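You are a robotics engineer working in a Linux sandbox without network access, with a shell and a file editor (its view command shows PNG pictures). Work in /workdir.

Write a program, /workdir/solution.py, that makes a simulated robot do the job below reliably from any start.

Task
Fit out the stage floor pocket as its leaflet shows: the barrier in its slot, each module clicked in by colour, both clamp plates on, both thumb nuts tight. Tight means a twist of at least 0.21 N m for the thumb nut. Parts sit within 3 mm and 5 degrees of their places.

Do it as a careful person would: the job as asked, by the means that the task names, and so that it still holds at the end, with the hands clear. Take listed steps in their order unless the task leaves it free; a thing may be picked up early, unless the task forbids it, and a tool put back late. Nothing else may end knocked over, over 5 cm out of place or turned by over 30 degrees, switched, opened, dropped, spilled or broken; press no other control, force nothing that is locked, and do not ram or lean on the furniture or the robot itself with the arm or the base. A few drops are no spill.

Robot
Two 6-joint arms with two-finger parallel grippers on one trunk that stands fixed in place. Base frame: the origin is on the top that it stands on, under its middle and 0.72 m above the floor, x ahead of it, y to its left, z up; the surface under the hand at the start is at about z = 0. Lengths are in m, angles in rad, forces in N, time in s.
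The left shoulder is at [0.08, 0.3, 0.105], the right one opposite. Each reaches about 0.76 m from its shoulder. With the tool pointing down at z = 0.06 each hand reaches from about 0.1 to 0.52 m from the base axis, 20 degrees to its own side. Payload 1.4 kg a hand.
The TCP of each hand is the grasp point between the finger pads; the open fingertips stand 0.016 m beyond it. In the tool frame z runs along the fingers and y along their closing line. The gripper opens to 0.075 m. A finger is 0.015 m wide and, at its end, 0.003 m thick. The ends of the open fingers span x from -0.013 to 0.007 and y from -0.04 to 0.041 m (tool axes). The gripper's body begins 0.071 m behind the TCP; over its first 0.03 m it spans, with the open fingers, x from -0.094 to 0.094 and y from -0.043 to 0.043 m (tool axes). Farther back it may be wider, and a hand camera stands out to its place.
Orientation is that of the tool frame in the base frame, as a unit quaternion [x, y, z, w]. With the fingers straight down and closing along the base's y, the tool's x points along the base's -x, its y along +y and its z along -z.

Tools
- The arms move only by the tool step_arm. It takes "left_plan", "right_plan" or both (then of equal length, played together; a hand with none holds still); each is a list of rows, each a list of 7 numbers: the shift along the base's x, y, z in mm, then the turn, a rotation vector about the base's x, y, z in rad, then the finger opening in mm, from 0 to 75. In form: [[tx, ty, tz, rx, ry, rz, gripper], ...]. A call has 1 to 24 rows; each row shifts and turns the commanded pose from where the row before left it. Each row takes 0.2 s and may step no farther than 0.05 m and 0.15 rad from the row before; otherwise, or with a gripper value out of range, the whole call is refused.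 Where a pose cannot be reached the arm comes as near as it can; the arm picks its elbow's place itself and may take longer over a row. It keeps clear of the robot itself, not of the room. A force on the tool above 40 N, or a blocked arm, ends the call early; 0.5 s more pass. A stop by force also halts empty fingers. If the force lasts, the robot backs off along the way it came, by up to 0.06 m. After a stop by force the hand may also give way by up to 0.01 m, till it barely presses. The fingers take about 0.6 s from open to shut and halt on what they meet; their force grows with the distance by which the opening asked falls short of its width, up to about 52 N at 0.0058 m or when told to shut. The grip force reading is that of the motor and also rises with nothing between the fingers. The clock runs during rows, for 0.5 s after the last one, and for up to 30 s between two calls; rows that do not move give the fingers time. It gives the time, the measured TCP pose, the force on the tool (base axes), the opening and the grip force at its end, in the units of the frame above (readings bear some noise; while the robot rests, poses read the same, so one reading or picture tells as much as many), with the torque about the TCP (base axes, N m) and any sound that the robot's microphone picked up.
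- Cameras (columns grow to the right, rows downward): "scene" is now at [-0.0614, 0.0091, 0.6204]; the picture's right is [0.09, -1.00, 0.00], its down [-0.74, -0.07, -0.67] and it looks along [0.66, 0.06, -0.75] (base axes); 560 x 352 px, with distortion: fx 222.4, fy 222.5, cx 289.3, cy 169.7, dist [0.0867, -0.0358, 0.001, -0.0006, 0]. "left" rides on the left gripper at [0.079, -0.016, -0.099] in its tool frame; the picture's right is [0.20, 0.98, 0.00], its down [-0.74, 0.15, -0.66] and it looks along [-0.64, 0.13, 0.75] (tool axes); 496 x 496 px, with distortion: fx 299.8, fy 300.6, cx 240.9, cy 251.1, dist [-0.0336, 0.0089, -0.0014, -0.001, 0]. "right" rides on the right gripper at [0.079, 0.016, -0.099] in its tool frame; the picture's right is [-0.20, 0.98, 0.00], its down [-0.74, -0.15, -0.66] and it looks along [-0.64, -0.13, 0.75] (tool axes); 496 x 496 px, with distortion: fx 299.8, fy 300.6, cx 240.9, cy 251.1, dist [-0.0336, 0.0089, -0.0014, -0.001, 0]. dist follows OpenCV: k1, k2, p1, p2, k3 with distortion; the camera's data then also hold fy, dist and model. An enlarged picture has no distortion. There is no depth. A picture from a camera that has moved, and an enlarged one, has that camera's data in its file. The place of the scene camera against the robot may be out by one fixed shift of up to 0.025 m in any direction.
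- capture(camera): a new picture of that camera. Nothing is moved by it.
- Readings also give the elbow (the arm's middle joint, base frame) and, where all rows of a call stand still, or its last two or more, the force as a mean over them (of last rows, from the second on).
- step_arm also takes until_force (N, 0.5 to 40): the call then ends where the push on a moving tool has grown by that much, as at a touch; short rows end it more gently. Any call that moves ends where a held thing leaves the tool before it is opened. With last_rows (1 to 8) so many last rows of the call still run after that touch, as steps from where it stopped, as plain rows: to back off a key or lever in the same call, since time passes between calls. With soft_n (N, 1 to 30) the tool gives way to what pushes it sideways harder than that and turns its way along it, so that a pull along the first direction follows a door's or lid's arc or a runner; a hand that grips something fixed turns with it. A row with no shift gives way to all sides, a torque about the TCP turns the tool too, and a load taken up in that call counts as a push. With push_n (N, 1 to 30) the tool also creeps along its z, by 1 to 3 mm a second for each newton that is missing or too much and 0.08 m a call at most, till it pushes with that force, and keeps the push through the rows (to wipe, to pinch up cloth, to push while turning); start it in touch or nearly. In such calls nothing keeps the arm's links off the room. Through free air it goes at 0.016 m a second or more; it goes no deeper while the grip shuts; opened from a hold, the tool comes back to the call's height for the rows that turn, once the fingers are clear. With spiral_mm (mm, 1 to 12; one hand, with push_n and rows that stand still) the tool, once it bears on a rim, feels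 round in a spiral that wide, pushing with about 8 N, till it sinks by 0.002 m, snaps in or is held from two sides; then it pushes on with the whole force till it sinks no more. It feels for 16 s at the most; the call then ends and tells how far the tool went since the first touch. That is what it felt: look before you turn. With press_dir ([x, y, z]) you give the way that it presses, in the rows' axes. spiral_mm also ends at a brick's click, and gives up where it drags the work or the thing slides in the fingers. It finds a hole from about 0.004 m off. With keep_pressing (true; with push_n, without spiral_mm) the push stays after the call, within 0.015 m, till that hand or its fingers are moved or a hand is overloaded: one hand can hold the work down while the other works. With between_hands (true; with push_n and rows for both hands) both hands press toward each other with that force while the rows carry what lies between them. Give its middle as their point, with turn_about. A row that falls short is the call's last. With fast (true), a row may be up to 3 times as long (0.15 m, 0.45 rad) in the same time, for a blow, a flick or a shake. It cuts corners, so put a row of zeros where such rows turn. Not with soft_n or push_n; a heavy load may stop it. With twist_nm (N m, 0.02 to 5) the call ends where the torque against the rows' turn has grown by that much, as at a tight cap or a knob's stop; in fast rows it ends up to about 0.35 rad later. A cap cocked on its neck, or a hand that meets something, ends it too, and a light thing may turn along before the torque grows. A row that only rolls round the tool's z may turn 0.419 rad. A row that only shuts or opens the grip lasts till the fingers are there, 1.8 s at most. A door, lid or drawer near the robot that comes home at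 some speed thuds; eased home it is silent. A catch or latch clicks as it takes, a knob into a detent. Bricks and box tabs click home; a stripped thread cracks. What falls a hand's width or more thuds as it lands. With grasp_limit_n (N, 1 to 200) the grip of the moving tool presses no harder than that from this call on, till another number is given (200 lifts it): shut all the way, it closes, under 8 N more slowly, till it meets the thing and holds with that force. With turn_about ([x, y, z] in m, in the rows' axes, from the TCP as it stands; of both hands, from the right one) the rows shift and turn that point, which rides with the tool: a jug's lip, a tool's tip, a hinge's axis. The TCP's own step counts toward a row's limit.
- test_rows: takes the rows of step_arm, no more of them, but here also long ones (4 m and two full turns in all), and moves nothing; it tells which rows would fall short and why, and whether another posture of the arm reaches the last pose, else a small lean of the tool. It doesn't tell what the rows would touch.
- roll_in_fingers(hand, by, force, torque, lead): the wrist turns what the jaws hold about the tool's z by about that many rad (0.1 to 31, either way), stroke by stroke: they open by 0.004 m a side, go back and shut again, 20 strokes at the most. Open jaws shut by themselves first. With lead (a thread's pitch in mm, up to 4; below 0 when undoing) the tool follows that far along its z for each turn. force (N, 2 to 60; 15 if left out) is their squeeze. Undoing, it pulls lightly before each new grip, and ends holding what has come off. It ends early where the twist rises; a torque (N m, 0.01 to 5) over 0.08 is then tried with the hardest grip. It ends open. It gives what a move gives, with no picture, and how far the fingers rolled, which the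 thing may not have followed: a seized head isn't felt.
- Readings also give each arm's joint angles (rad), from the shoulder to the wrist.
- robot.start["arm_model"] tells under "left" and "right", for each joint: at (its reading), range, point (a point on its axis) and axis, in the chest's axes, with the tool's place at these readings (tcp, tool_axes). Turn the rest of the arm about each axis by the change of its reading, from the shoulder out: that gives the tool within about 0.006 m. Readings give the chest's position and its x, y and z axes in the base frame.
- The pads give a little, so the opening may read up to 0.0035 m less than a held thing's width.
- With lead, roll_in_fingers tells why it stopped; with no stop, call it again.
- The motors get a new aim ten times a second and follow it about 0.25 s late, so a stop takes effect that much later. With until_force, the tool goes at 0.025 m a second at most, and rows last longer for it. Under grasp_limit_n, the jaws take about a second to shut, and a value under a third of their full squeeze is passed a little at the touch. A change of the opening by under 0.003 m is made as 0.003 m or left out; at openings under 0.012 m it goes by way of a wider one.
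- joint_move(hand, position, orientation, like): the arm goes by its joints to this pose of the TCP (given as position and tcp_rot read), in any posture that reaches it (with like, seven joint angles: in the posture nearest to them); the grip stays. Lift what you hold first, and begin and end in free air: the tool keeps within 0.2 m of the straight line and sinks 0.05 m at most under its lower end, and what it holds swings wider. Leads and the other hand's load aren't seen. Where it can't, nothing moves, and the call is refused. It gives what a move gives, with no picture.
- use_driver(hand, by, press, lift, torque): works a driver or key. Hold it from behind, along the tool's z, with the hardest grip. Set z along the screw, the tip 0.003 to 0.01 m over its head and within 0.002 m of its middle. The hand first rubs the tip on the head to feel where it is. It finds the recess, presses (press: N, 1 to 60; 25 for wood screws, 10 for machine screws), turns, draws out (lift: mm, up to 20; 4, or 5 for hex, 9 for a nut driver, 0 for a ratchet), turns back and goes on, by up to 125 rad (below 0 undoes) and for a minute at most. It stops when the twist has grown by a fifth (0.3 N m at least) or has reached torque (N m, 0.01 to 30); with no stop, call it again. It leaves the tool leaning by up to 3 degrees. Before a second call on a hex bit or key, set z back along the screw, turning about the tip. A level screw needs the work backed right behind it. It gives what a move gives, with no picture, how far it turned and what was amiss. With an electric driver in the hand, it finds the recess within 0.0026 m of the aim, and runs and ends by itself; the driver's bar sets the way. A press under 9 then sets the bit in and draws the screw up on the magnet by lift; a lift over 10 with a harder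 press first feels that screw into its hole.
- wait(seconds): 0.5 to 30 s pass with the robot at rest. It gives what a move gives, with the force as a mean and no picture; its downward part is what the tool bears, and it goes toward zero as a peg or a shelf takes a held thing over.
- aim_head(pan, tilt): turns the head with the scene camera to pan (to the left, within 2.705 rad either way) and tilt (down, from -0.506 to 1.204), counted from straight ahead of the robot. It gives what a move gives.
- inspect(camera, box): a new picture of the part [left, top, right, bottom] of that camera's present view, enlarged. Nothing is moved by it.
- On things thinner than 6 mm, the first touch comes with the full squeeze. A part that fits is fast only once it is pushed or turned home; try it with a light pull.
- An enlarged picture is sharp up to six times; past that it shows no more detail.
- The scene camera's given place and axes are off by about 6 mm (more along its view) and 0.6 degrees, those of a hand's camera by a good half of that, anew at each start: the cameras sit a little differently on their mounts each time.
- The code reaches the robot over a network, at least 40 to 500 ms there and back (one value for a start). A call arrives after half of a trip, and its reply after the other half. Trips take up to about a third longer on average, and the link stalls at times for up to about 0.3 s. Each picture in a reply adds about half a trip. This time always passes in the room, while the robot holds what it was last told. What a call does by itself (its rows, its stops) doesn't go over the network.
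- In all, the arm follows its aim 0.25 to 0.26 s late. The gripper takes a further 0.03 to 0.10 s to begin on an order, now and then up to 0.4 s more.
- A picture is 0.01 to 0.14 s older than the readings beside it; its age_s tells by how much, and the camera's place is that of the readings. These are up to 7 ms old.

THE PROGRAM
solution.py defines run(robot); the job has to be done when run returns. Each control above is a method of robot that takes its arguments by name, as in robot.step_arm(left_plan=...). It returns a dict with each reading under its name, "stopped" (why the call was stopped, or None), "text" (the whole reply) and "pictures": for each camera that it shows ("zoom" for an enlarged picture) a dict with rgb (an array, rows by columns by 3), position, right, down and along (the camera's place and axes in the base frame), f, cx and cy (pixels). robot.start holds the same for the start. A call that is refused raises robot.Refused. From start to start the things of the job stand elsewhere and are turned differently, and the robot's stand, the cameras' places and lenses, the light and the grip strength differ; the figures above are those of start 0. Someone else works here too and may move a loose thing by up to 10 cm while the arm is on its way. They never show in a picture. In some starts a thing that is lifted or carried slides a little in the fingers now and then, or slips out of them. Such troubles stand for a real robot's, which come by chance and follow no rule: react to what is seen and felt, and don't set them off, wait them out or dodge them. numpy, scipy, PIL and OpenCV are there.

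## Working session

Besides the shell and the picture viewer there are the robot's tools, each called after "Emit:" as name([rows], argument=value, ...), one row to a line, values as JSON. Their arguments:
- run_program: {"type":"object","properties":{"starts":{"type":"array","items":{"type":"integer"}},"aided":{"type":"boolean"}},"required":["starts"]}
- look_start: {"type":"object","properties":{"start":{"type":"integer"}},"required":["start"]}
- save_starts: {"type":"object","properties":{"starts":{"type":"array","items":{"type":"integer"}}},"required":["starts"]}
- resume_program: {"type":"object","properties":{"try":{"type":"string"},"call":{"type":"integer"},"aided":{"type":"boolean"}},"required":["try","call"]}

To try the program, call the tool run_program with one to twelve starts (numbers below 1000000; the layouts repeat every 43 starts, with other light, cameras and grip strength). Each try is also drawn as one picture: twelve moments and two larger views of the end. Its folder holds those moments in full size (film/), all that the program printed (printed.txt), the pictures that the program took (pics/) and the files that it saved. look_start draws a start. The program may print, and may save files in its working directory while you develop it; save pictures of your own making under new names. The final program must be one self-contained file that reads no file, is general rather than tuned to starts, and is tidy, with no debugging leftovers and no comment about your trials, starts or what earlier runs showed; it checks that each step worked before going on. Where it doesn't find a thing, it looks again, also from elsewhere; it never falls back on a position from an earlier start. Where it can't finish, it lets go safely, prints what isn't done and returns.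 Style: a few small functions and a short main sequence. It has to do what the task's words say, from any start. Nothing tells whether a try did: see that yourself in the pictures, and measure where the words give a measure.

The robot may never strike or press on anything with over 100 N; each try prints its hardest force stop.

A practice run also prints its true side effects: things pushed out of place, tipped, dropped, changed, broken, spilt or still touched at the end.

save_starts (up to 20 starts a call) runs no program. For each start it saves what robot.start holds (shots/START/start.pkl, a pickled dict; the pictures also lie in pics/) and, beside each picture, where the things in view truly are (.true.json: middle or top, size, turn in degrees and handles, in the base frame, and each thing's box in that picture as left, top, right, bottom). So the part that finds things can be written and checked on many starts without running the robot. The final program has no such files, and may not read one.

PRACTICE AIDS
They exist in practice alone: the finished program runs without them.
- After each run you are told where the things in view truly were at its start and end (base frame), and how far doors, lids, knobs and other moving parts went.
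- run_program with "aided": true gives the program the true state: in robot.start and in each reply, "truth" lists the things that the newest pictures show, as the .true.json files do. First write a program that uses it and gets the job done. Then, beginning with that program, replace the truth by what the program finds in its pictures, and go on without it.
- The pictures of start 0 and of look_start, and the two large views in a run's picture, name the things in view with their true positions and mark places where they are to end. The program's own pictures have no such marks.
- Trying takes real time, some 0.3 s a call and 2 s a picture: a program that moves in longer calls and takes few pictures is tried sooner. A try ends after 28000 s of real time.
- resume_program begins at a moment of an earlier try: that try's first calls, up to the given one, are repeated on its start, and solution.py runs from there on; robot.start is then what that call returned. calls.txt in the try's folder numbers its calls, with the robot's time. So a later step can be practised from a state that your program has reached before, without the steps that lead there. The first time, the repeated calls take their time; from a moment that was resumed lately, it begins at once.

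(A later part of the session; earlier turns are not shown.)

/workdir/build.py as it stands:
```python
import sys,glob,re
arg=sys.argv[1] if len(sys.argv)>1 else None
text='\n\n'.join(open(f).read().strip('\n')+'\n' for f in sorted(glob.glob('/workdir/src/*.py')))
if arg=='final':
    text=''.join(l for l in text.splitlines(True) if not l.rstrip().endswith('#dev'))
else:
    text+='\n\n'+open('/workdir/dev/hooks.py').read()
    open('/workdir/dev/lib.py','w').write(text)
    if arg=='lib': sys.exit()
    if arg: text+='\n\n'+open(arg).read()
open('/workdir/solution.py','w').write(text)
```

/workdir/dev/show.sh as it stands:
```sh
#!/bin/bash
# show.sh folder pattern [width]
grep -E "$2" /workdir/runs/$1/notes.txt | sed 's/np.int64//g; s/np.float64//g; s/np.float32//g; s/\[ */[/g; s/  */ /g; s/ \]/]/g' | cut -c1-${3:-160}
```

```bash
cd /workdir && (timeout 500 python3 dev/t24.py 2>&1 | tail -30 | cut -c1-200); python3 build.py final && python3 dev/lint.py | head -20; wc solution.py; python3 build.py
```

```text
_start9 red barrier 0 [  39.  -300.     2.    69.3   69.3   69.3] |  50 1:26 0:3 [-256.3  125.8  115.     0.     0.   154.9] |  2 0:3 [  0.   0.  24.   0.   0. 180.]
_start9 red barrier 0 [  53.5 -280.     2.    89.2   14.1   14.1] |  45 1:44 0:3 [-199.8   69.1  115.     0.     0.   174.9] |  2 0:3 [  0.   0.  24.   0.   0. 180.]
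_start9 purple nut 1 [-300.   -60.    18.   173.9   46.6    0. ] |  124 1:187 1:120 1:13 [  20.  -349.    13.9    0.   127.3  127.3] |  31 1:120 1:13 [  -0. -280.    0.    0.    0.  180.] |  8 1:28 [ 
_start9 purple nut 0 [  49.  -240.    13.9   69.3  -69.3  -69.3] |  49 1:191 1:27 [  60. -300.    0.    0.    0.  180.] |  6 1:27 [   0.  -46.   67.   -0.   -0. -150.]
_start9 blue module 1 [-240.   -80.    46.   166.3   68.9    0. ] |  86 1:21 1:28 1:12 [  31.5 -359.9   17.   -90.7   52.4   90.7] |  18 1:28 1:2 [   0. -280.    0.    0.    0.  120.] |  2 1:2 [-42. -
_start9 dark plate 0 [  20. -340.    0.    0.    0.  162.] |  15 1:10 [ 0. 46. 60.  0.  0.  0.]
start11 red barrier 0 [-482.2  -59.1    2.    89.9    4.7    4.7] |  44 0:81 1:7 [126.8 -62.8 115.    0.    0.  159.8] |  2 1:7 [  0.   0.  24.   0.   0. 180.]
start11 red barrier 0 [-461.  -180.     2.    69.3   69.3   69.3] |  30 0:85 1:7 [126.8 -62.8 115.    0.    0.  159.8] |  2 1:7 [  0.   0.  24.   0.   0. 180.]
start11 purple nut 1 [-520.    40.    18.   178.5   23.5    0. ] |  86 0:187 0:120 0:19 [-487.8  -64.5   13.9   52.4   90.7   90.7] |  43 0:120 0:29 [-420.  -40.    0.   -0.   -0.  -90.] |  8 0:29 [  
start11 purple nut 0 [-482.3    8.7   13.9   89.4   11.8   11.8] |  55 0:191 0:8 [-420.  -40.    0.    0.    0.  150.] |  14 0:13 [  0. -46.  67.   0.   0.  60.]
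start11 blue module 1 [ 440.  -120.    46.   166.3   68.9    0. ] |  98 1:81 1:52 1:8 [ 459.9 -131.5   17.    52.4  -90.7  -90.7] |  21 1:52 1:8 [ 440.  -60.    0.   -0.   -0. -150.] |  2 1:8 [-42. -4
start11 dark plate 0 [-500.   20.    0.    0.    0.  150.] |  4 0:19 [ 0. 46. 60.  0.  0.  0.]
start12 red barrier 0 [-460.5 -104.4    2.    63.2   78.    78. ] |  23 0:86 1:7 [ 66.8 -65.1 115.    0.    0.  159.7] |  2 1:7 [  0.   0.  24.   0.   0. 180.]
start12 red barrier 0 [ 385.9 -184.4    2.    85.6   32.9   32.9] |  28 1:43 0:3 [  26.8  -64.9  115.    -0.    -0.  -140.3] |  2 0:3 [  0.   0.  24.   0.   0. 180.]
start12 purple nut 1 [400.  -80.   18.  166.3  68.9   0. ] |  121 1:187 1:120 1:4 [392.2 -75.5  13.9  80.9  46.7  46.7] |  46 1:120 1:29 [ 360.  -40.    0.   -0.   -0. -120.] |  12 1:29 [ 0. 46. 67.  
start12 purple nut 0 [-440.  -189.    13.9    0.   127.3  127.3] |  37 0:120 0:8 [-380.  -60.    0.    0.    0.  150.] |  10 0:18 [  0. -46.  67.   0.   0.  30.]
start12 blue module 1 [ 400.  -200.    46.   166.3   68.9    0. ] |  106 1:58 1:52 1:3 [ 377.  -200.    17.    69.3   69.3   69.3] |  37 1:52 0:3 [-140. -220.    0.   -0.   -0.  -90.] |  2 0:2 [-42. -
start12 dark plate 0 [460. -60.   0.   0.   0. 132.] |  8 1:19 [  0.  46.  60.   0.   0. 180.]
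start14 red barrier 0 [ 111.5 -200.8    2.    88.6   18.8   18.8] |  42 1:21 0:3 [ -70.8  -57.6  115.    -0.    -0.  -159.8] |  2 0:3 [  0.   0.  24.   0.   0. 180.]
start14 red barrier 0 [407.7 -97.    2.   34.7 106.7 106.7] |  52 1:26 0:3 [-110.8  -57.7  115.    -0.    -0.  -159.8] |  2 0:3 [  0.   0.  24.   0.   0. 180.]
start14 purple nut 1 [-360.  -120.    18.   173.9   46.6    0. ] |  130 0:187 0:120 0:14 [-404.5 -167.8   13.9   29.6  110.4  110.4] |  49 0:120 1:19 [ 120. -220.    0.    0.    0.   90.] |  6 1:19 [ 
start14 purple nut 1 [-431.  -120.    13.9   69.3  -69.3  -69.3] |  46 0:120 1:18 [ 120. -220.    0.    0.    0.   90.] |  10 1:28 [  0. -46.  67.   0.   0.   0.]
start14 blue module 1 [-320.  -100.    46.   178.5   23.5    0. ] |  75 0:78 1:28 1:8 [ -23. -220.   17.    0.   90.    0.] |  46 1:28 1:8 [420. -80.   0.   0.   0. 120.] |  2 1:8 [-42. -46.  24.  -0.
start14 dark plate 2 [-400. -160.    0.    0.    0.  144.] |  464 0:156 0:19 [-500.  -20.    0.    0.    0.   90.] |  4 0:19 [ 0. 46. 60.  0.  0.  0.]
start15 red barrier 0 [-370.5   58.2    2.    87.8   23.5   23.5] |  40 0:85 1:7 [124.6 -57.8 115.    0.    0.  160.4] |  2 1:7 [  0.   0.  24.   0.   0. 180.]
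start15 red barrier 0 [-484.4   20.5    2.    89.6    9.4    9.4] |  49 0:81 1:7 [124.6 -57.8 115.    0.    0.  160.4] |  2 1:7 [  0.   0.  24.   0.   0. 180.]
start15 purple nut 1 [-380.  -140.    18.   166.3   68.9    0. ] |  96 0:187 0:120 0:24 [-452.2  -15.5   13.9   80.9  -46.7  -46.7] |  46 0:120 0:19 [-360.   40.    0.    0.    0.  180.] |  6 0:9 [  0
start15 purple nut 0 [-432.2 -155.5   13.9   80.9  -46.7  -46.7] |  49 0:120 0:3 [-360.   40.    0.    0.    0.  180.] |  14 0:3 [  0. -46.  67.   0.   0. 180.]
start15 blue module 2 [520.  100.   46.  142.8 109.6   0. ] |  250 1:58 0:140 0:52 0:7 [ 211.5  -39.9   17.    29.6 -110.4 -110.4] |  111 1:56 1:51 1:3 [440.1 -48.5  17.   80.9  46.7  46.7] |  23 1:51
start15 dark plate 0 [-440.   40.    0.    0.    0.   84.] |  4 0:19 [ 0. 46. 60.  0.  0.  0.]
unused local signs in box
unused local near in edges
unused local s in hand_shape
unused local cells in paint_chart
unused local eye in polygons
unused local dx in seek_edges
unused local dy in seek_edges
unused local blur in seek_edges
unused local point in lean_for
unused local errors in doubt
unused local closer in reluctance
unused local toward in search
unused local over in grip_costs
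unused local price in plan_move
unused local others in is_seated
unused local level in plan_stroke
unused local first in plan_stroke
unused globals ['fit_module', 'fit_nut', 'fit_plate', 'lobe', 'run']
unused methods/attrs []
 1962 12431 95175 solution.py
```

Emit:
run_program(starts=[6,7,8,10,11,13], aided=true)

```text
start 6: the program ran to its end; ended at 1929 s after 1849 calls; force stops 0; side effects: none; picture: runs/021_start6/film.png
truly, at the start (base frame, m): red barrier middle [0.253, 0.064, 0.027], turned -83.0 degrees; clamp plate middle [0.473, 0.399, 0.02], turned -99.0 degrees; clamp plate middle [0.465, -0.191, 0.02], turned -83.0 degrees; red audio module middle [0.203, -0.172, 0.017], turned -118.0 degrees; yellow audio module middle [0.316, 0.36, 0.023], turned -112.0 degrees; green audio module middle [0.309, -0.131, 0.017], turned -22.0 degrees; orange power module middle [0.226, 0.209, 0.017], turned 120.0 degrees; white power module middle [0.378, -0.159, 0.017], turned -179.0 degrees; white power module middle [0.381, 0.342, 0.017], turned -129.0 degrees; orange power module middle [0.306, -0.072, 0.017], turned -179.0 degrees; thumb nut middle [0.309, -0.249, 0.009], turned 89.0 degrees; batten rest middle [0.465, -0.191, 0.008], turned -83.0 degrees; batten rest middle [0.473, 0.399, 0.008], turned -99.0 degrees; floor pocket middle [0.38, 0.1, 0.043], turned -90.0 degrees; slotted block middle [0.253, 0.064, 0.01], turned -83.0 degrees; floor pocket leaflet middle [0.655, 0.119, 0.133], turned -83.0 degrees
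truly, at the end (base frame, m): red barrier middle [0.381, 0.101, 0.045], turned -90.0 degrees; clamp plate middle [0.335, 0.101, 0.064], turned 90.0 degrees; clamp plate middle [0.426, 0.1, 0.064], turned 90.0 degrees; red audio module middle [0.334, 0.198, 0.047], turned -1.0 degrees; blue audio module middle [0.334, 0.142, 0.047], turned -91.0 degrees; yellow audio module middle [0.334, 0.058, 0.047], turned 180.0 degrees; green audio module middle [0.334, 0.002, 0.047], turned -179.0 degrees; orange power module middle [0.426, 0.198, 0.047], turned 89.0 degrees; white power module middle [0.426, 0.058, 0.047], turned -91.0 degrees; white power module middle [0.426, 0.142, 0.047], turned 90.0 degrees; orange power module middle [0.426, 0.002, 0.047], turned -91.0 degrees; thumb nut middle [0.334, 0.1, 0.076], turned 101.0 degrees; thumb nut middle [0.426, 0.1, 0.076], turned 41.0 degrees
Trying again: the red module is not where it was seen.
Trying again: there is no free way.
Trying again: something is in the way of the blue module.
The pocket is fitted out.
cpu 158 MB 218

start 7: the program ran to its end; ended at 1652 s after 1083 calls; force stops 1, the hardest at 40 N; side effects: none; picture: runs/021_start7/film.png
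truly, at the start (base frame, m): red barrier middle [0.241, 0.166, 0.027], turned -91.0 degrees; clamp plate middle [0.518, 0.474, 0.02], turned -90.0 degrees; clamp plate middle [0.45, -0.14, 0.02], turned -86.0 degrees; red audio module middle [0.119, 0.009, 0.017], turned -87.0 degrees; blue audio module middle [0.167, 0.229, 0.017], turned 158.0 degrees; yellow audio module middle [0.186, 0.47, 0.017], turned 128.0 degrees; green audio module middle [0.199, -0.047, 0.017], turned -114.0 degrees; orange power module middle [0.236, 0.348, 0.017], turned 171.0 degrees; white power module middle [0.298, -0.037, 0.017], turned -19.0 degrees; orange power module middle [0.277, 0.027, 0.023], turned -66.0 degrees; thumb nut middle [0.29, -0.172, 0.009], turned 68.0 degrees; floor pocket middle [0.38, 0.2, 0.043], turned -90.0 degrees; batten rest middle [0.45, -0.14, 0.008], turned -86.0 degrees; slotted block middle [0.241, 0.166, 0.01], turned -91.0 degrees; batten rest middle [0.518, 0.474, 0.008], turned -90.0 degrees; floor pocket leaflet middle [0.679, 0.241, 0.133], turned -92.0 degrees
truly, at the end (base frame, m): red barrier middle [0.379, 0.201, 0.045], turned -90.0 degrees; clamp plate middle [0.425, 0.2, 0.064], turned 90.0 degrees; clamp plate middle [0.333, 0.201, 0.064], turned -90.0 degrees; red audio module middle [0.334, 0.298, 0.047], turned 90.0 degrees; blue audio module middle [0.334, 0.242, 0.047], turned -90.0 degrees; yellow audio module middle [0.334, 0.158, 0.047], turned 90.0 degrees; green audio module middle [0.334, 0.102, 0.047], turned 179.0 degrees; orange power module middle [0.426, 0.298, 0.047], turned 0.0 degrees; white power module middle [0.426, 0.158, 0.047], turned 0.0 degrees; white power module middle [0.426, 0.242, 0.047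], turned -91.0 degrees; orange power module middle [0.426, 0.102, 0.047], turned -1.0 degrees; thumb nut middle [0.426, 0.2, 0.076], turned -138.0 degrees; thumb nut middle [0.334, 0.2, 0.076], turned 42.0 degrees
Trying again: something is in the way of the blue module.
The pocket is fitted out.
cpu 117 MB 188

start 8: the program ran to its end; ended at 2066 s after 1276 calls; force stops 0; side effects: none; picture: runs/021_start8/film.png
truly, at the start (base frame, m): red barrier middle [0.225, 0.048, 0.027], turned -113.0 degrees; clamp plate middle [0.496, 0.392, 0.02], turned -89.0 degrees; clamp plate middle [0.53, -0.171, 0.02], turned -99.0 degrees; red audio module middle [0.233, -0.188, 0.017], turned 174.0 degrees; blue audio module middle [0.209, 0.221, 0.023], turned -78.0 degrees; yellow audio module middle [0.256, 0.305, 0.017], turned -67.0 degrees; green audio module middle [0.147, -0.066, 0.017], turned -86.0 degrees; orange power module middle [0.382, 0.296, 0.017], turned 168.0 degrees; white power module middle [0.435, -0.126, 0.017], turned -117.0 degrees; white power module middle [0.255, 0.385, 0.017], turned 178.0 degrees; orange power module middle [0.301, -0.107, 0.017], turned -51.0 degrees; thumb nut middle [0.42, -0.274, 0.009], turned 35.0 degrees; batten rest middle [0.496, 0.392, 0.008], turned -89.0 degrees; batten rest middle [0.53, -0.171, 0.008], turned -99.0 degrees; floor pocket middle [0.38, 0.1, 0.043], turned -90.0 degrees; floor pocket leaflet middle [0.677, 0.233, 0.133], turned -90.0 degrees
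truly, at the end (base frame, m): red barrier middle [0.38, 0.101, 0.045], turned -90.0 degrees; clamp plate middle [0.427, 0.101, 0.064], turned -90.0 degrees; clamp plate middle [0.335, 0.099, 0.064], turned -90.0 degrees; red audio module middle [0.334, 0.198, 0.047], turned -91.0 degrees; blue audio module middle [0.334, 0.142, 0.047], turned -90.0 degrees; yellow audio module middle [0.334, 0.058, 0.047], turned 90.0 degrees; green audio module middle [0.334, 0.002, 0.047], turned 0.0 degrees; orange power module middle [0.426, 0.198, 0.047], turned 89.0 degrees; white power module middle [0.426, 0.058, 0.047], turned 180.0 degrees; white power module middle [0.426, 0.142, 0.047], turned 0.0 degrees; orange power module middle [0.426, 0.002, 0.047], turned 0.0 degrees; thumb nut middle [0.334, 0.1, 0.076], turned 100.0 degrees; thumb nut middle [0.426, 0.1, 0.076], turned -18.0 degrees
Trying again: the red module has slipped out of the fingers.
Trying again: the red module has slipped out of the fingers.
Trying again: the dark plate has slipped out of the fingers.
The pocket is fitted out.
cpu 147 MB 209

start 10: the program ran to its end; ended at 2349 s after 1435 calls; force stops 0; side effects: none; picture: runs/021_start10/film.png
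truly, at the start (base frame, m): red barrier middle [0.213, 0.248, 0.027], turned -111.0 degrees; clamp plate middle [0.455, 0.49, 0.02], turned -90.0 degrees; clamp plate middle [0.482, -0.116, 0.02], turned -83.0 degrees; red audio module middle [0.191, -0.066, 0.017], turned 129.0 degrees; blue audio module middle [0.152, 0.433, 0.017], turned -140.0 degrees; yellow audio module middle [0.233, 0.424, 0.017], turned 156.0 degrees; green audio module middle [0.199, 0.056, 0.017], turned 161.0 degrees; orange power module middle [0.38, 0.386, 0.017], turned 5.0 degrees; white power module middle [0.28, -0.061, 0.017], turned 106.0 degrees; white power module middle [0.364, 0.489, 0.017], turned 21.0 degrees; orange power module middle [0.37, 0.015, 0.023], turned -119.0 degrees; thumb nut middle [0.274, 0.486, 0.009], turned 90.0 degrees; thumb nut middle [0.238, -0.161, 0.009], turned -145.0 degrees; batten rest middle [0.482, -0.116, 0.008], turned -83.0 degrees; batten rest middle [0.455, 0.49, 0.008], turned -90.0 degrees; slotted block middle [0.213, 0.248, 0.01], turned -111.0 degrees
truly, at the end (base frame, m): red barrier middle [0.38, 0.201, 0.045], turned 90.0 degrees; clamp plate middle [0.426, 0.2, 0.064], turned -90.0 degrees; clamp plate middle [0.334, 0.201, 0.064], turned -90.0 degrees; red audio module middle [0.334, 0.298, 0.047], turned 180.0 degrees; blue audio module middle [0.334, 0.242, 0.047], turned -1.0 degrees; yellow audio module middle [0.334, 0.158, 0.047], turned 89.0 degrees; green audio module middle [0.334, 0.102, 0.047], turned 91.0 degrees; orange power module middle [0.426, 0.102, 0.047], turned -91.0 degrees; white power module middle [0.426, 0.158, 0.047], turned -89.0 degrees; white power module middle [0.426, 0.242, 0.047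], turned 179.0 degrees; orange power module middle [0.426, 0.298, 0.047], turned 0.0 degrees; thumb nut middle [0.426, 0.2, 0.076], turned -139.0 degrees; thumb nut middle [0.334, 0.2, 0.076], turned -138.0 degrees; slotted block middle [0.212, 0.248, 0.01], turned -109.0 degrees
Trying again: there is no room for the orange module on the table.
Trying again: the white module has slipped out of the fingers.
Trying again: there is no room for the red module on the table.
Trying again: there is no room for the green module on the table.
The pocket is fitted out.
cpu 167 MB 193

start 11: the program ran to its end; ended at 1976 s after 1065 calls; force stops 0; side effects: none; picture: runs/021_start11/film.png
truly, at the start (base frame, m): red barrier middle [0.201, 0.003, 0.027], turned -109.0 degrees; clamp plate middle [0.462, 0.336, 0.02], turned -118.0 degrees; clamp plate middle [0.46, -0.298, 0.02], turned -90.0 degrees; red audio module middle [0.242, -0.298, 0.017], turned 64.0 degrees; blue audio module middle [0.203, 0.158, 0.017], turned -121.0 degrees; yellow audio module middle [0.228, 0.226, 0.017], turned -119.0 degrees; green audio module middle [0.255, -0.212, 0.017], turned -119.0 degrees; orange power module middle [0.304, 0.193, 0.017], turned 143.0 degrees; white power module middle [0.388, -0.298, 0.017], turned 122.0 degrees; white power module middle [0.268, 0.293, 0.017], turned 171.0 degrees; orange power module middle [0.369, -0.199, 0.017], turned -39.0 degrees; thumb nut middle [0.276, 0.353, 0.009], turned 70.0 degrees; thumb nut middle [0.323, -0.311, 0.009], turned -78.0 degrees; batten rest middle [0.46, -0.298, 0.008], turned -90.0 degrees; batten rest middle [0.462, 0.336, 0.008], turned -118.0 degrees; floor pocket middle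 [0.38, 0.0, 0.043], turned -90.0 degrees
truly, at the end (base frame, m): red barrier middle [0.381, 0.001, 0.045], turned -90.0 degrees; clamp plate middle [0.334, 0.001, 0.064], turned 90.0 degrees; clamp plate middle [0.426, 0.0, 0.064], turned -90.0 degrees; red audio module middle [0.334, 0.098, 0.047], turned -180.0 degrees; blue audio module middle [0.334, 0.042, 0.047], turned 90.0 degrees; yellow audio module middle [0.334, -0.042, 0.047], turned 90.0 degrees; green audio module middle [0.334, -0.098, 0.047], turned -90.0 degrees; orange power module middle [0.426, 0.098, 0.047], turned 180.0 degrees; white power module middle [0.426, -0.042, 0.047], turned -1.0 degrees; white power module middle [0.426, 0.042, 0.047], turned -1.0 degrees; orange power module middle [0.426, -0.098, 0.047], turned 91.0 degrees; thumb nut middle [0.334, 0.0, 0.076], turned -77.0 degrees; thumb nut middle [0.426, 0.0, 0.076], turned -18.0 degrees
Trying again: the yellow module is not where it was seen.
The pocket is fitted out.
cpu 115 MB 189

start 13: the program ran to its end; ended at 1601 s after 1042 calls; force stops 0; side effects: none; picture: runs/021_start13/film.png
truly, at the start (base frame, m): red barrier middle [0.212, 0.045, 0.027], turned -74.0 degrees; clamp plate middle [0.436, 0.434, 0.02], turned -95.0 degrees; clamp plate middle [0.509, -0.208, 0.02], turned -108.0 degrees; red audio module middle [0.239, -0.244, 0.017], turned -151.0 degrees; blue audio module middle [0.198, 0.186, 0.017], turned 97.0 degrees; yellow audio module middle [0.203, 0.245, 0.023], turned -97.0 degrees; green audio module middle [0.161, -0.107, 0.017], turned -149.0 degrees; orange power module middle [0.33, 0.29, 0.017], turned 97.0 degrees; white power module middle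 [0.404, -0.214, 0.017], turned -52.0 degrees; white power module middle [0.29, 0.364, 0.023], turned -68.0 degrees; orange power module middle [0.398, -0.083, 0.017], turned 81.0 degrees; thumb nut middle [0.309, -0.225, 0.009], turned -77.0 degrees; batten rest middle [0.509, -0.208, 0.008], turned -108.0 degrees; batten rest middle [0.436, 0.434, 0.008], turned -95.0 degrees; floor pocket middle [0.38, 0.1, 0.043], turned -90.0 degrees; floor pocket leaflet middle [0.601, 0.193, 0.133], turned -90.0 degrees
truly, at the end (base frame, m): red barrier middle [0.38, 0.101, 0.045], turned -90.0 degrees; clamp plate middle [0.335, 0.101, 0.064], turned 90.0 degrees; clamp plate middle [0.426, 0.1, 0.064], turned 90.0 degrees; red audio module middle [0.334, 0.198, 0.047], turned 180.0 degrees; blue audio module middle [0.334, 0.142, 0.047], turned 90.0 degrees; yellow audio module middle [0.334, 0.058, 0.047], turned -90.0 degrees; green audio module middle [0.334, 0.002, 0.047], turned -90.0 degrees; orange power module middle [0.426, 0.002, 0.047], turned -1.0 degrees; white power module middle [0.426, 0.058, 0.047], turned -90.0 degrees; white power module middle [0.426, 0.142, 0.047], turned 90.0 degrees; orange power module middle [0.426, 0.198, 0.047], turned 90.0 degrees; thumb nut middle [0.334, 0.1, 0.076], turned -18.0 degrees; thumb nut middle [0.426, 0.1, 0.076], turned -60.0 degrees
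The pocket is fitted out.
cpu 111 MB 190
```

```bash
cd /workdir; for s in 6 7 8 10 11 13; do echo == $s; dev/show.sh 021_start$s "TROUBLE|screwed|reply" 200 | grep -v "torque grew" | head -20; done
```

```text
== 6
695 p84 623s TROUBLE the red module is not where it was seen
906 p120 783s reply left stopped in row 16 (left hand): the arm was blocked (arm near the robot's body); the commanded pose is now the measured one ["left hand out of reach, approached as far as the a
914 p120 793s reply left None ["left hand out of reach, approached as far as the arm can: row 15 (row 15: the arm would meet the robot's body; short by 0.015 m and 0.035 rad)"]
926 p120 793s TROUBLE there is no free way
1043 p122 824s reply left None ["left hand out of reach, approached as far as the arm can: row 2 (row 2: the arm would meet the robot's body; short by 0.003 m and 0.0 rad)"]
1044 p122 824s reply left None ["left hand out of reach, approached as far as the arm can: row 1 (row 1: the arm would meet the robot's body; short by 0.009 m and 0.017 rad)"]
1044 p122 824s TROUBLE something is in the way of the blue module
1051 p122 831s reply left None ["left hand out of reach, approached as far as the arm can: row 4 (row 4: the arm would meet the robot's body; short by 0.003 m and 0.052 rad)"]
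1707 p215 1632s screwed 2184.11 True
1835 p222 1905s reply left None ["left hand out of reach, approached as far as the arm can: row 1 (row 1: the arm can't take that pose from this posture; short by 0.0 m and 0.07 rad)"]
1840 p222 1912s screwed 2173.85 True
1842 p222 1915s reply left None ["left hand out of reach, approached as far as the arm can: row 1 (row 1: the arm can't take that pose from this posture; short by 0.0 m and 0.052 rad)"]
== 7
218 p58 308s reply left stopped in row 4 (left hand): the force on the tool passed its limit at 40 N (the readings are from after the stop); the commanded pose is now the measured one ['stopped in row
481 p109 664s reply left None ["left hand out of reach, approached as far as the arm can: row 5 (row 5: the arm would meet the robot's body; short by 0.004 m and 0.0 rad)"]
483 p110 666s reply left None ["left hand out of reach, approached as far as the arm can: row 1 (row 1: the arm would meet the robot's body; short by 0.011 m and 0.017 rad)"]
484 p110 667s reply left None ["left hand out of reach, approached as far as the arm can: row 1 (row 1: the arm would meet the robot's body; short by 0.007 m and 0.0 rad)"]
484 p110 667s TROUBLE something is in the way of the blue module
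718 p147 997s reply left None ['left hand out of reach, approached as far as the arm can: row 5 (row 5: joint 4 at its end (1 is at the shoulder); short by 0.013 m and 0.07 rad)']
943 p172 1373s screwed 2179.82 True
1074 p180 1636s screwed 2184.39 True
== 8
449 p99 692s reply right stopped in row 6 (right hand): the held thing left the tool; the commanded pose is now the measured one ['stopped in row 6 (right hand): the held thing left the tool; the comm
449 p99 692s TROUBLE the red module has slipped out of the fingers
487 p113 746s reply left stopped in row 6 (left hand): the held thing left the tool; the commanded pose is now the measured one ['stopped in row 6 (left hand): the held thing left the tool; the comman
487 p113 746s TROUBLE the red module has slipped out of the fingers
899 p184 1324s reply left stopped in row 7 (left hand): the held thing left the tool; the commanded pose is now the measured one ['heard: thud', 'stopped in row 7 (left hand): the held thing left the 
899 p184 1324s TROUBLE the dark plate has slipped out of the fingers
1129 p214 1753s screwed 2184.61 True
1267 p222 2047s screwed 2185.11 True
== 10
277 p61 436s TROUBLE there is no room for the orange module on the table
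377 p71 570s reply left stopped in row 7 (left hand): the held thing left the tool; the commanded pose is now the measured one ['stopped in row 7 (left hand): the held thing left the tool; the command
377 p71 570s TROUBLE the white module has slipped out of the fingers
603 p109 911s reply left None ['left hand out of reach, approached as far as the arm can: row 17 (row 17: joint 4 at its end (1 is at the shoulder); short by 0.005 m and 0.035 rad)']
642 p116 963s TROUBLE there is no room for the red module on the table
660 p117 995s reply left None ['left hand out of reach, approached as far as the arm can: row 10 (row 10: joint 4 at its end (1 is at the shoulder); short by 0.005 m and 0.052 rad)']
981 p179 1463s TROUBLE there is no room for the green module on the table
1010 p181 1517s reply left None ['left hand out of reach, approached as far as the arm can: row 8 (row 8: joint 4 at its end (1 is at the shoulder); short by 0.008 m and 0.087 rad)']
1287 p220 2046s screwed 2187.09 True
1426 p227 2332s screwed 2178.81 True
== 11
555 p112 938s TROUBLE the yellow module is not where it was seen
912 p165 1632s screwed 2174.16 True
1056 p172 1956s screwed 2177.68 True
== 13
894 p160 1301s screwed 2172.23 True
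1033 p168 1584s screwed 2188.32 True
```

View /workdir/runs/021_start6/film.png

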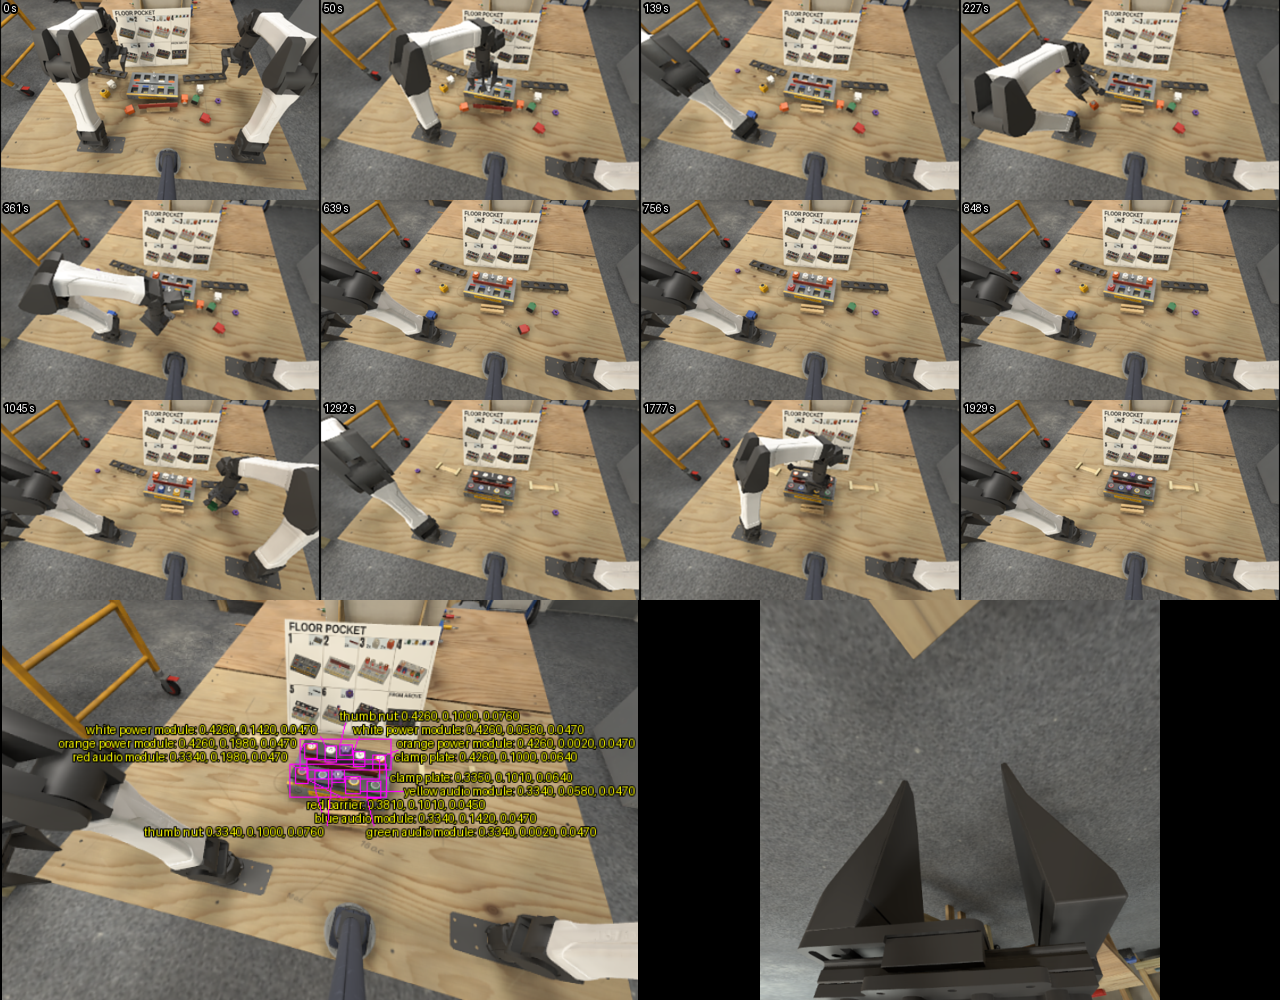

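```bash
cd /workdir && cat dev/calls.sh; dev/calls.sh 021_start6 780 1075 "xxxx" 230 | head -70
```

```text
#!/bin/bash
# calls.sh folder first last [exclude-regex] [width]
awk -v a=$2 -v b=$3 '$1+0>=a && $1+0<=b' /workdir/runs/$1/notes.txt | grep -Ev " route |${4:-zzzz}" | sed 's/\[ */[/g; s/  */ /g; s/ \]/]/g' | sed -E 's/([0-9]\.[0-9]{2})[0-9]+/\1/g' | cut -c1-${5:-150}
780 p107 730s pocket left 0.71 511 [1.1 -0.38 -0.34 0.08 0.14 -0.16]
780 p107 730s sight [-86.8 -45. 44.5 0.8 -2. -0.1] true [-88. -45. 67. -1. 2.]
780 p107 730s putt 0 2 [11.22 1.03 1.01] [0. 0. 0.] [1.4 1.47 0.]
783 p108 733s pocket left 0.71 542 [0.52 0.24 -1.48 0.13 0.14 -0.07]
783 p108 733s grasp red module 0.88 0.88 131 33.00 [0.05 0.07 -0.06 -0.02 0.03 0.] [0.13 0.39 -0.12 -0.5 0.08 -0.39]
783 p108 733s sight [-87.2 -46.1 52.5 0.9 -2.1 -0.1] true [-88. -46. 75. -1. 2.]
785 p109 736s pocket left 0.69 399 [0.27 -0.25 1.97 -0.28 -0.31 0.]
785 p109 736s sight [-97.9 -47. 38.5 0.1 -0.1 -0.2] true [-98. -46. 61. -1. 1.]
785 p109 736s putt 1 0 [0.11 -0.96 -4.99] [0. -0. 0.] [1.4 1.47 0.]
787 p109 741s pressed 12 [1.29 1.91 15.4] [0.32 -1.34 2.53 0.46 -0.23 0.1]
788 p109 742s pressed 19 [0.42 -2.9 15.2] [0.13 -0.96 1.08 -0.24 0.01 0.02]
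792 p109 748s DONE red module [-98. -46. 47. -1. 1.]
792 p109 748s CHECKPOINT 6
796 p110 756s follow 0.82 0.83 [-1.1 0.8 0. 0. -0. 0.1]
807 p120 758s head view 9 0.87 1323 [3.52 6.92 16.12 -0.56 0.2 -0.05]
807 p120 758s found blue module None None
807 p120 758s found green module 0.73 [223.2 -92.7 17. 22.7 115. 115.]
807 p120 758s found yellow module 0.89 [-259.6 -63.6 0. -0. 0. -21.1]
807 p120 758s found purple nut 1.11 [-473.8 28.4 0. 0. -0. 15.7]
807 p120 758s found purple nut 1.08 [349.3 -71.6 0. 0. -0. -0.5]
807 p120 758s found dark plate 1.09 [-305.9 103.5 0. 0. -0. 171.6]
807 p120 758s found dark plate 1.09 [291.6 85.3 16. -0. -0. 6.7]
807 p120 758s CHECKPOINT lost807
807 p120 758s askew blue module [0.4, 0.29, 0.13] [-251.6 -248. 50.9 65.4 70.4 65.3]
807 p120 758s fallen seated 0.59 112 -0.55 [-43.4 -44.8 29.4 1.7 8.9 -0.2]
807 p120 758s fallen blue module [-269.3 -236.5 18.3 65.4 70.4 65.3] [-246.27 -236.85 18.61] true [-248. -234. 17. -3. 90.]
887 p120 758s plan blue module 170 0:83 0:52 0:7 [-137. -160. 17. 69.3 -69.3 -69.3]
906 p120 783s reply left stopped in row 16 (left hand): the arm was blocked (arm near the robot's body); the commanded pose is now the measured one ["left hand out of reach, approached as far as the arm can: row 16 (row 16: the ar
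914 p120 793s reply left None ["left hand out of reach, approached as far as the arm can: row 15 (row 15: the arm would meet the robot's body; short by 0.01 m and 0.03 rad)"]
926 p120 793s TROUBLE there is no free way
1036 p120 804s plan blue module 201 0:129 1:89 0:17 [-3. -220. 17. 69.3 69.3 69.3]
1040 p121 819s look 0.82 140 0.75 []
1040 p121 819s spot blue module 0.75 0.84 140 [-1.22 -1.87 0.31 2.4 1.43 -1.76] [-270.5 -238.4 18.6 69.1 69.2 65.1]
1042 p122 821s look 0.84 142 0.78 [0.75]
1042 p122 821s spot blue module 0.78 0.85 142 [-0.79 -0.22 -0.86 1.16 -1.65 -0.73] [-271.3 -238.6 16.1 70.5 65.1 68.5]
1043 p122 824s reply left None ["left hand out of reach, approached as far as the arm can: row 2 (row 2: the arm would meet the robot's body; short by 0.00 m and 0.0 rad)"]
1043 p122 824s at grip [1.11 -1.15 16.59 -0.91 1.06 0.41] False
1044 p122 824s reply left None ["left hand out of reach, approached as far as the arm can: row 1 (row 1: the arm would meet the robot's body; short by 0.00 m and 0.01 rad)"]
1044 p122 824s TROUBLE something is in the way of the blue module
1051 p122 831s reply left None ["left hand out of reach, approached as far as the arm can: row 4 (row 4: the arm would meet the robot's body; short by 0.00 m and 0.05 rad)"]
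1055 p123 838s follow 0.83 0.83 [-1.1 0.7 0. 0. 0. 0.1]
1066 p133 840s head view 9 0.87 1323 [3.83 6.96 16.13 -0.57 0.23 -0.05]
1066 p133 840s found blue module None None
1066 p133 840s found green module 0.72 [223.2 -92.7 17. 22.8 115. 115.]
1066 p133 840s found yellow module 0.88 [-259.6 -63.7 0. 0. 0. 68.6]
1066 p133 840s found purple nut 1.10 [-474. 28.5 0. 0. -0. 16.]
1066 p133 840s found purple nut 1.10 [349.2 -71.7 0. 0. -0. -0.2]
1066 p133 840s found dark plate 1.10 [295.2 94.1 0. 0. -0. 5.8]
1066 p133 840s found dark plate 1.09 [-306. 103.6 0. 0. -0. 171.6]
1067 p134 840s follow 0.83 0.83 [-1.1 0.7 0. 0. 0. 0.1]
```

```bash
cd /workdir && dev/calls.sh 021_start7 185 235 "xxxx" 230 | head -40; echo; dev/calls.sh 021_start7 440 500 "xxxx" 230 | head -30
```

```text
186 p54 273s pocket left 0.93 334 [0.86 -0.71 0.65 0. -0.02 -0.2]
186 p54 273s sight [-97.3 44.3 44.3 0.4 -0. -0.2] true [-97. 44. 67. 0. 1.]
186 p54 273s putt 1 0 [0.74 -1.69 0.78] [0. -0. 0.] [0.17 -0.43 0.]
189 p55 276s pocket left 0.92 326 [0.74 -0.02 0.26 -0.02 -0.18 -0.18]
189 p55 276s sight [-99.9 48.4 43.9 0.5 0.3 0.2] true [-100. 48. 67. 0. 1.]
189 p55 276s putt 1 1 [-1.93 2.4 0.38] [0. -0. 0.] [-0.19 0.42 0.]
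192 p56 280s pocket left 0.91 310 [-1.47 0.14 -0.48 0.11 0.27 0.25]
192 p56 280s sight [-97.6 46.5 34. 0.7 0.3 0.1] true [-98. 46. 57. 0. 1.]
192 p56 280s putt 1 2 [0.36 0.47 -9.49] [0. -0. 0.] [-0.19 0.42 0.]
194 p56 285s pressed 12 [0.2 0.8 15.2] [-1.57 -0.66 0.35 0.44 0.3 0.07]
198 p56 290s DONE orange module [-98. 46. 47. 0. 1.]
198 p56 290s CHECKPOINT 2
209 p56 290s plan white module 69 0:51 0:12 [-260. 0. 0. 0. 0. 150.]
215 p57 303s look 0.87 115 0.79 [0.82]
215 p57 303s spot white module 0.79 0.86 121 [-1.84 1.08 3.06 0.24 0.76 -0.28] [-296. -123.5 20.1 75.8 59.7 59.]
217 p58 306s look 0.92 118 0.83 [0.83]
217 p58 306s spot white module 0.83 0.92 118 [-0.12 -0.9 -0.1 -0.06 0.19 -0.02] [-294.3 -125.4 16.9 75.2 59.4 59.1]
218 p58 308s reply left stopped in row 4 (left hand): the force on the tool passed its limit at 40 N (the readings are from after the stop); the commanded pose is now the measured one ['stopped in row 4 (left hand): the force on t
218 p58 308s at grip [1.08 -2.45 3.39 -1.31 -0.32 -0.17] False
220 p58 310s closed 33.50 34.00 50.80 [-0.02 1.69 2.58 0.13 -0.13 0.06]
222 p59 312s grasp white module 0.88 0.90 95 33.50 [0.71 -0.14 0.17 -0.21 0.29 0.33] [0.85 0.12 0. -0.95 0.5 0.43]
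225 p60 318s grasp white module 0.87 0.92 107 33.50 [-0.04 -0.05 -0.01 0. 0.02 0.01] [0.22 0.27 -0.2 -1.09 0.74 -0.17]
226 p60 321s laid [1.29 2.74 -0.09 1.06 -0.43 -0.29]
229 p60 326s plan white module 5 0:7 [-42. 46. 24. -0. -0. -90.]
234 p61 330s pocket left 0.80 174 [-0.68 0.4 -2.16 -0.03 -1.09 0.09]
234 p61 330s look 0.97 121 0.84 [0.85]
234 p61 330s spot white module 0.84 0.97 120 [6.15 2.71 -1.77 -0.77 0.03 1.23] [-252.7 5.5 -1.8 -0.2 1. 151.]

440 p103 625s pocket left 0.70 471 [0.82 1.21 -1.28 -0.04 0.21 -0.08]
440 p103 625s grasp red module 0.91 0.91 123 33.20 [0.01 -0.02 0.01 -0. 0.01 0.] [0.03 -0.04 0.01 -0.04 0.02 0.19]
440 p103 625s sight [-97.6 -45.4 52.1 0.4 -0.2 90.] true [-97. -45. 71. 0. 3.]
442 p104 628s pocket left 0.69 459 [0.33 -1.09 1.09 0.06 -0.15 -0.14]
442 p104 628s sight [-97.8 -43.6 47. 0.5 -0.6 89.7] true [-97. -43. 66. 0. 3.]
442 p104 628s putt 1 0 [0.21 2.38 3.46] [0. -0. 0.] [-0.01 0.79 0.]
445 p105 632s pocket left 0.69 455 [0.02 -0. 0.19 -0.04 0.01 -0.1]
445 p105 632s sight [-97.5 -44. 47. 0.5 -0.7 90.3] true [-97. -43. 66. 0. 3.]
445 p105 632s putt 1 1 [0.47 2.02 3.45] [0. -0. 0.] [-0.11 -0.4 0.]
448 p106 636s pocket left 0.69 458 [0.01 -0.17 0.08 -0.01 -0.13 0.14]
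448 p106 636s sight [-97.7 -44.2 46.9 0.6 -0.9 90.2] true [-97. -43. 66. 0. 3.]
448 p106 636s putt 1 2 [0.33 1.78 3.38] [0. -0. 0.] [-0.11 -0.4 0.]
451 p107 639s pocket left 0.70 479 [-0.07 1.36 -1. -0.02 0.27 0.04]
451 p107 639s grasp red module 0.91 0.91 123 33.20 [-0.02 -0.01 0.04 0. -0.03 -0.] [-0.1 -0.08 0.08 0.1 -0.17 0.11]
451 p107 639s sight [-97.6 -43.5 54.2 0.6 -0.8 90.2] true [-97. -43. 74. 0. 3.]
453 p108 642s pocket left 0.75 406 [0.27 -3.68 -4.52 1.62 -0.39 0.16]
453 p108 642s sight [-97.9 -46.8 34.7 1. -1.5 90.] true [-98. -47. 57. 0. 2.]
453 p108 642s putt 2 0 [0.15 -0.77 -8.85] [-0.5 0.04 0.] [-0.11 -0.4 0.]
455 p108 646s pressed 12 [-0.61 2.6 16.6] [1.3 -0.9 4.88 0.12 -0.02 0.11]
456 p108 649s pressed 19 [1.09 3.4 22.6] [-0.66 -2.17 0.37 -0.59 -0.01 0.36]
460 p108 654s DONE red module [-98. -46. 47. 0. 1.]
460 p108 654s CHECKPOINT 6
477 p108 654s plan blue module 208 0:131 1:88 0:17 [140.1 -171.5 17. 52.4 90.7 90.7]
480 p109 661s pocket left 0.87 163 [0.86 -2.61 -1.24 1.07 -0.04 0.32]
480 p109 661s look 0.83 172 0.89 [0.91]
480 p109 661s spot blue module 0.89 0.82 171 [-0.72 -0.02 -0.43 0.4 -0.05 0.66] [-21.2 -192.1 16.6 89.2 -17.2 -17.3]
481 p109 664s reply left None ["left hand out of reach, approached as far as the arm can: row 5 (row 5: the arm would meet the robot's body; short by 0.00 m and 0.0 rad)"]
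482 p110 664s look 0.79 171 0.85 [0.91]
482 p110 664s spot blue module 0.85 0.83 167 [1.13 -0.72 -0.43 0.09 -0.39 0.32] [-19.6 -192.7 16.6 89. -17.3 -16.7]
483 p110 666s reply left None ["left hand out of reach, approached as far as the arm can: row 1 (row 1: the arm would meet the robot's body; short by 0.01 m and 0.01 rad)"]
```

```bash
cd /workdir && dev/calls.sh 021_start10 255 300 "xxxx" 200 | head -40; for s in 6 7 8 10 11 13; do echo == $s; dev/show.sh 021_start$s " laid " 200; done
```

```text
256 p57 401s plan orange module 14 0:88 0:7 [-60. -160. 0. -0. -0. -120.]
261 p58 411s pocket left 0.89 568 [-0.56 2.72 -1.35 0.08 0.99 0.01]
261 p58 411s look 0.97 167 0.83 [0.84, -0.17]
261 p58 411s spot orange module 0.83 0.97 167 [3.25 2.42 -0.38 0.55 0.35 -1.] [62.6 -136.3 16.6 90.6 -0.2 -0.8]
263 p59 415s pocket left 0.85 414 [1.83 1.22 -1.01 0.42 0.16 -0.25]
263 p59 415s look 0.90 159 0.56 [0.53]
263 p59 415s spot orange module 0.56 0.88 159 [2.24 1.73 0.14 0.36 0.99 -0.05] [61.9 -137. 17.1 90.3 0.2 -1.3]
264 p59 418s at grip [-0.08 -0.49 -1.45 -0.01 0.25 -0.22] False
265 p59 419s closed 33.10 34.00 55.00 [0.23 -0.43 -1.74 0.01 0.31 -0.26]
267 p60 422s grasp orange module 0.89 0.92 131 33.10 [0.08 -0.5 -0.98 0.3 0.24 -0.17] [0.09 -0.37 -1.08 0.53 0.17 -0.63]
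276 p61 432s grasp orange module 0.91 0.91 131 33.10 [0.09 0.01 0.01 0.01 0.02 0.] [0.23 -0.03 -0.05 0.23 0.16 -0.11]
277 p61 436s laid [-10.54 7.68 21.55 2.21 6.29 -2.73]
277 p61 436s TROUBLE there is no room for the orange module on the table
291 p62 458s grasp orange module 0.82 0.84 131 33.10 [0.1 0. -0.05 0. 0.02 0.] [0.7 0.05 0.89 0.4 1.45 -0.35]
292 p62 462s laid [-0.25 -1.63 2.84 -0.22 0.19 0.03]
298 p62 472s plan orange module 3 0:7 [-98. 46. 24. 0. 0. 180.]
== 6
203 p35 180s laid [-2.25 0.44 0.91 -0.17 0.68 -0.23]
241 p39 214s laid [-1.73 1.1 2.38 0.14 1.11 -0.18]
360 p49 301s laid [-0.04 -1.25 0.11 -0.22 0.55 0.19]
412 p53 344s laid [1.3 -3.05 0.11 -1.25 -0.46 0.3]
479 p63 424s laid [-5.71 -0.86 -0.6 0.01 1.88 0.04]
564 p73 516s laid [-0.45 -0.38 1.81 -0.64 0.01 0.22]
672 p83 598s laid [2.11 -0.29 0.5 -0.18 -0.08 0.15]
747 p99 678s laid [-6.04 3.57 2.25 0.5 2.24 0.1]
1186 p148 894s laid [-0.63 -2.74 0.44 -1.12 1.01 -0.44]
1222 p152 932s laid [-3.54 -1.65 1.58 -0.44 1.03 -0.13]
1319 p168 1045s laid [0.43 -1.91 -0.31 -0.26 -0.2 -0.38]
1344 p172 1087s laid [2.63 -1.61 2.65 0.03 -0.8 0.15]
1421 p183 1175s laid [2.42 -0.99 0.28 -0.06 -0.68 -0.18]
1555 p207 1323s laid [1.15 1.67 1.55 0.02 -0.14 -0.06]
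== 7
131 p40 196s laid [0.36 -1.1 -0.35 -0.36 -0.04 -0.]
149 p44 224s laid [-2.63 6.83 1.76 1.54 1.14 0.13]
226 p60 321s laid [1.29 2.74 -0.09 1.06 -0.43 -0.29]
289 p70 403s laid [-1.39 -0.84 0.1 -0.68 0.32 -0.04]
311 p74 438s laid [-1.16 2.85 -0.59 0.55 -0.41 0.32]
403 p94 568s laid [0.94 -1.21 -0.36 -0.62 0.15 0.]
531 p114 716s laid [1.46 -3.43 -3.31 -0.67 0.07 0.3]
561 p118 764s laid [2.22 -2.61 -2.13 -0.64 -0.07 0.24]
614 p128 839s laid [0.41 3.32 -0.21 0.92 -0.01 0.03]
665 p138 914s laid [1.69 -3.36 -2.8 -0.71 -0.13 0.06]
761 p156 1044s laid [3.24 -0.01 4.63 0.02 -0.22 -0.48]
== 8
113 p37 181s laid [1.86 -1.66 -0.9 -0.63 -0.48 -0.28]
132 p41 215s laid [0.36 -3.42 -1.13 -0.06 -0.72 -0.18]
206 p51 305s laid [0.71 -0.78 -2.27 -0.27 0.4 -0.2]
229 p55 340s laid [2.31 -3.52 -0.24 -0.78 -0.18 -0.32]
248 p59 374s laid [1.68 -2.22 -0.99 -0.89 -0.44 0.45]
312 p69 466s laid [0.59 -0.83 0.69 -0.48 -0.03 0.37]
370 p79 566s laid [-0.68 3.37 -0.68 0.86 0.81 -0.29]
525 p128 804s laid [2.65 -2.29 -2.06 -0.83 -0.39 -0.01]
555 p132 849s laid [-5.16 1.39 -1.02 0.4 1.64 0.94]
662 p148 988s laid [0.63 -4.45 -0.57 -1.53 -0.09 -0.74]
689 p152 1021s laid [0.25 -2. -0.83 -0.33 -0.16 -0.02]
746 p162 1114s laid [1.53 -1.98 0.2 -0.5 -0.15 -0.25]
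837 p172 1226s laid [2.25 -0.12 4.13 -0.16 -0.77 -0.36]
985 p207 1438s laid [4.15 0.54 2.76 -1.26 0.27 0.27]
== 10
246 p57 396s laid [-0.63 -2.59 -0.08 -0.89 0.25 0.34]
277 p61 436s laid [-10.54 7.68 21.55 2.21 6.29 -2.73]
292 p62 462s laid [-0.25 -1.63 2.84 -0.22 0.19 0.03]
418 p86 642s laid [0.06 1.01 3.43 0.49 0.41 0.25]
526 p96 767s laid [-2.94 -0.78 0.2 -0.54 0.92 0.62]
552 p100 819s laid [0.48 -1.01 -0.8 -0.39 0.27 -0.36]
642 p116 963s laid [-11.96 -2.36 21.61 -2.08 5.28 -1.92]
649 p117 976s laid [0.54 -2.92 1.98 0.12 -0.09 -0.19]
819 p155 1225s laid [-0.35 -1.84 1.13 -0.64 0.34 -0.39]
847 p159 1279s laid [-1.07 -0.86 -0.95 -0.64 0.47 -0.24]
921 p169 1383s laid [4.87 2.24 -0.57 0.61 -1.64 -0.62]
981 p179 1463s laid [13.8 0.29 20.37 -1.81 -6.71 2.57]
990 p180 1477s laid [-0.49 -0.74 17.16 -3.6 0.05 2.08]
999 p181 1498s laid [-0.55 -2.68 1.18 -0.27 -0.15 -0.18]
1100 p201 1662s laid [1.17 -0.5 -1.67 -0.34 -0.07 -0.11]
== 11
96 p32 187s laid [0.03 -0.69 -1.71 -0.13 0.67 -0.]
150 p42 272s laid [0.38 -1.52 -0.48 -0.54 0.23 -0.45]
170 p46 310s laid [0.29 5.05 -0.87 1.17 -0.37 -0.57]
235 p56 411s laid [-2.36 -2.82 -2.85 -0.37 0.68 0.25]
257 p60 450s laid [0.36 -1.57 -2.01 -0.38 0.58 -0.42]
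349 p81 591s laid [-2.47 -3.73 -1.4 -0.31 0.14 -0.58]
371 p85 627s laid [-0.86 2.47 -0.84 0.62 0.04 0.18]
431 p95 742s laid [-0.49 -1.23 -1.23 -0.21 -0.71 0.13]
502 p105 857s laid [-0.93 -3.37 -5.22 -1.24 0.77 -0.15]
605 p124 1015s laid [-2.8 -2.54 -0.61 -0.85 0.54 0.24]
662 p134 1102s laid [-0.33 -2.72 -0.55 -1.74 0.18 0.18]
== 13
102 p35 155s laid [1. 0.26 0.15 -0.04 -0.07 -0.18]
134 p39 195s laid [-0.4 -0.6 2.81 -0.48 -0.54 0.17]
161 p43 226s laid [-2.81 1.24 4.31 1.13 0.55 -0.09]
250 p59 359s laid [1.27 -2.62 0.1 -0.44 0.12 -0.21]
271 p63 388s laid [0.31 -4.59 -0.01 -1.49 -0.22 -0.21]
365 p81 534s laid [1.11 -3.62 -0.91 -0.97 -0.23 -0.27]
393 p85 583s laid [0.8 -1.44 -3.36 -0.89 -0.42 0.93]
446 p95 655s laid [0.25 -2.97 -2.59 -1.08 0.4 -0.29]
528 p111 770s laid [1.53 -1.37 -0.51 -0.59 -0.52 -0.47]
605 p121 849s laid [1.16 -0.61 -1.38 -0.17 -0.16 -0.14]
754 p153 1015s laid [2.58 -1.68 -0.81 -0.54 -0.6 0.38]
```

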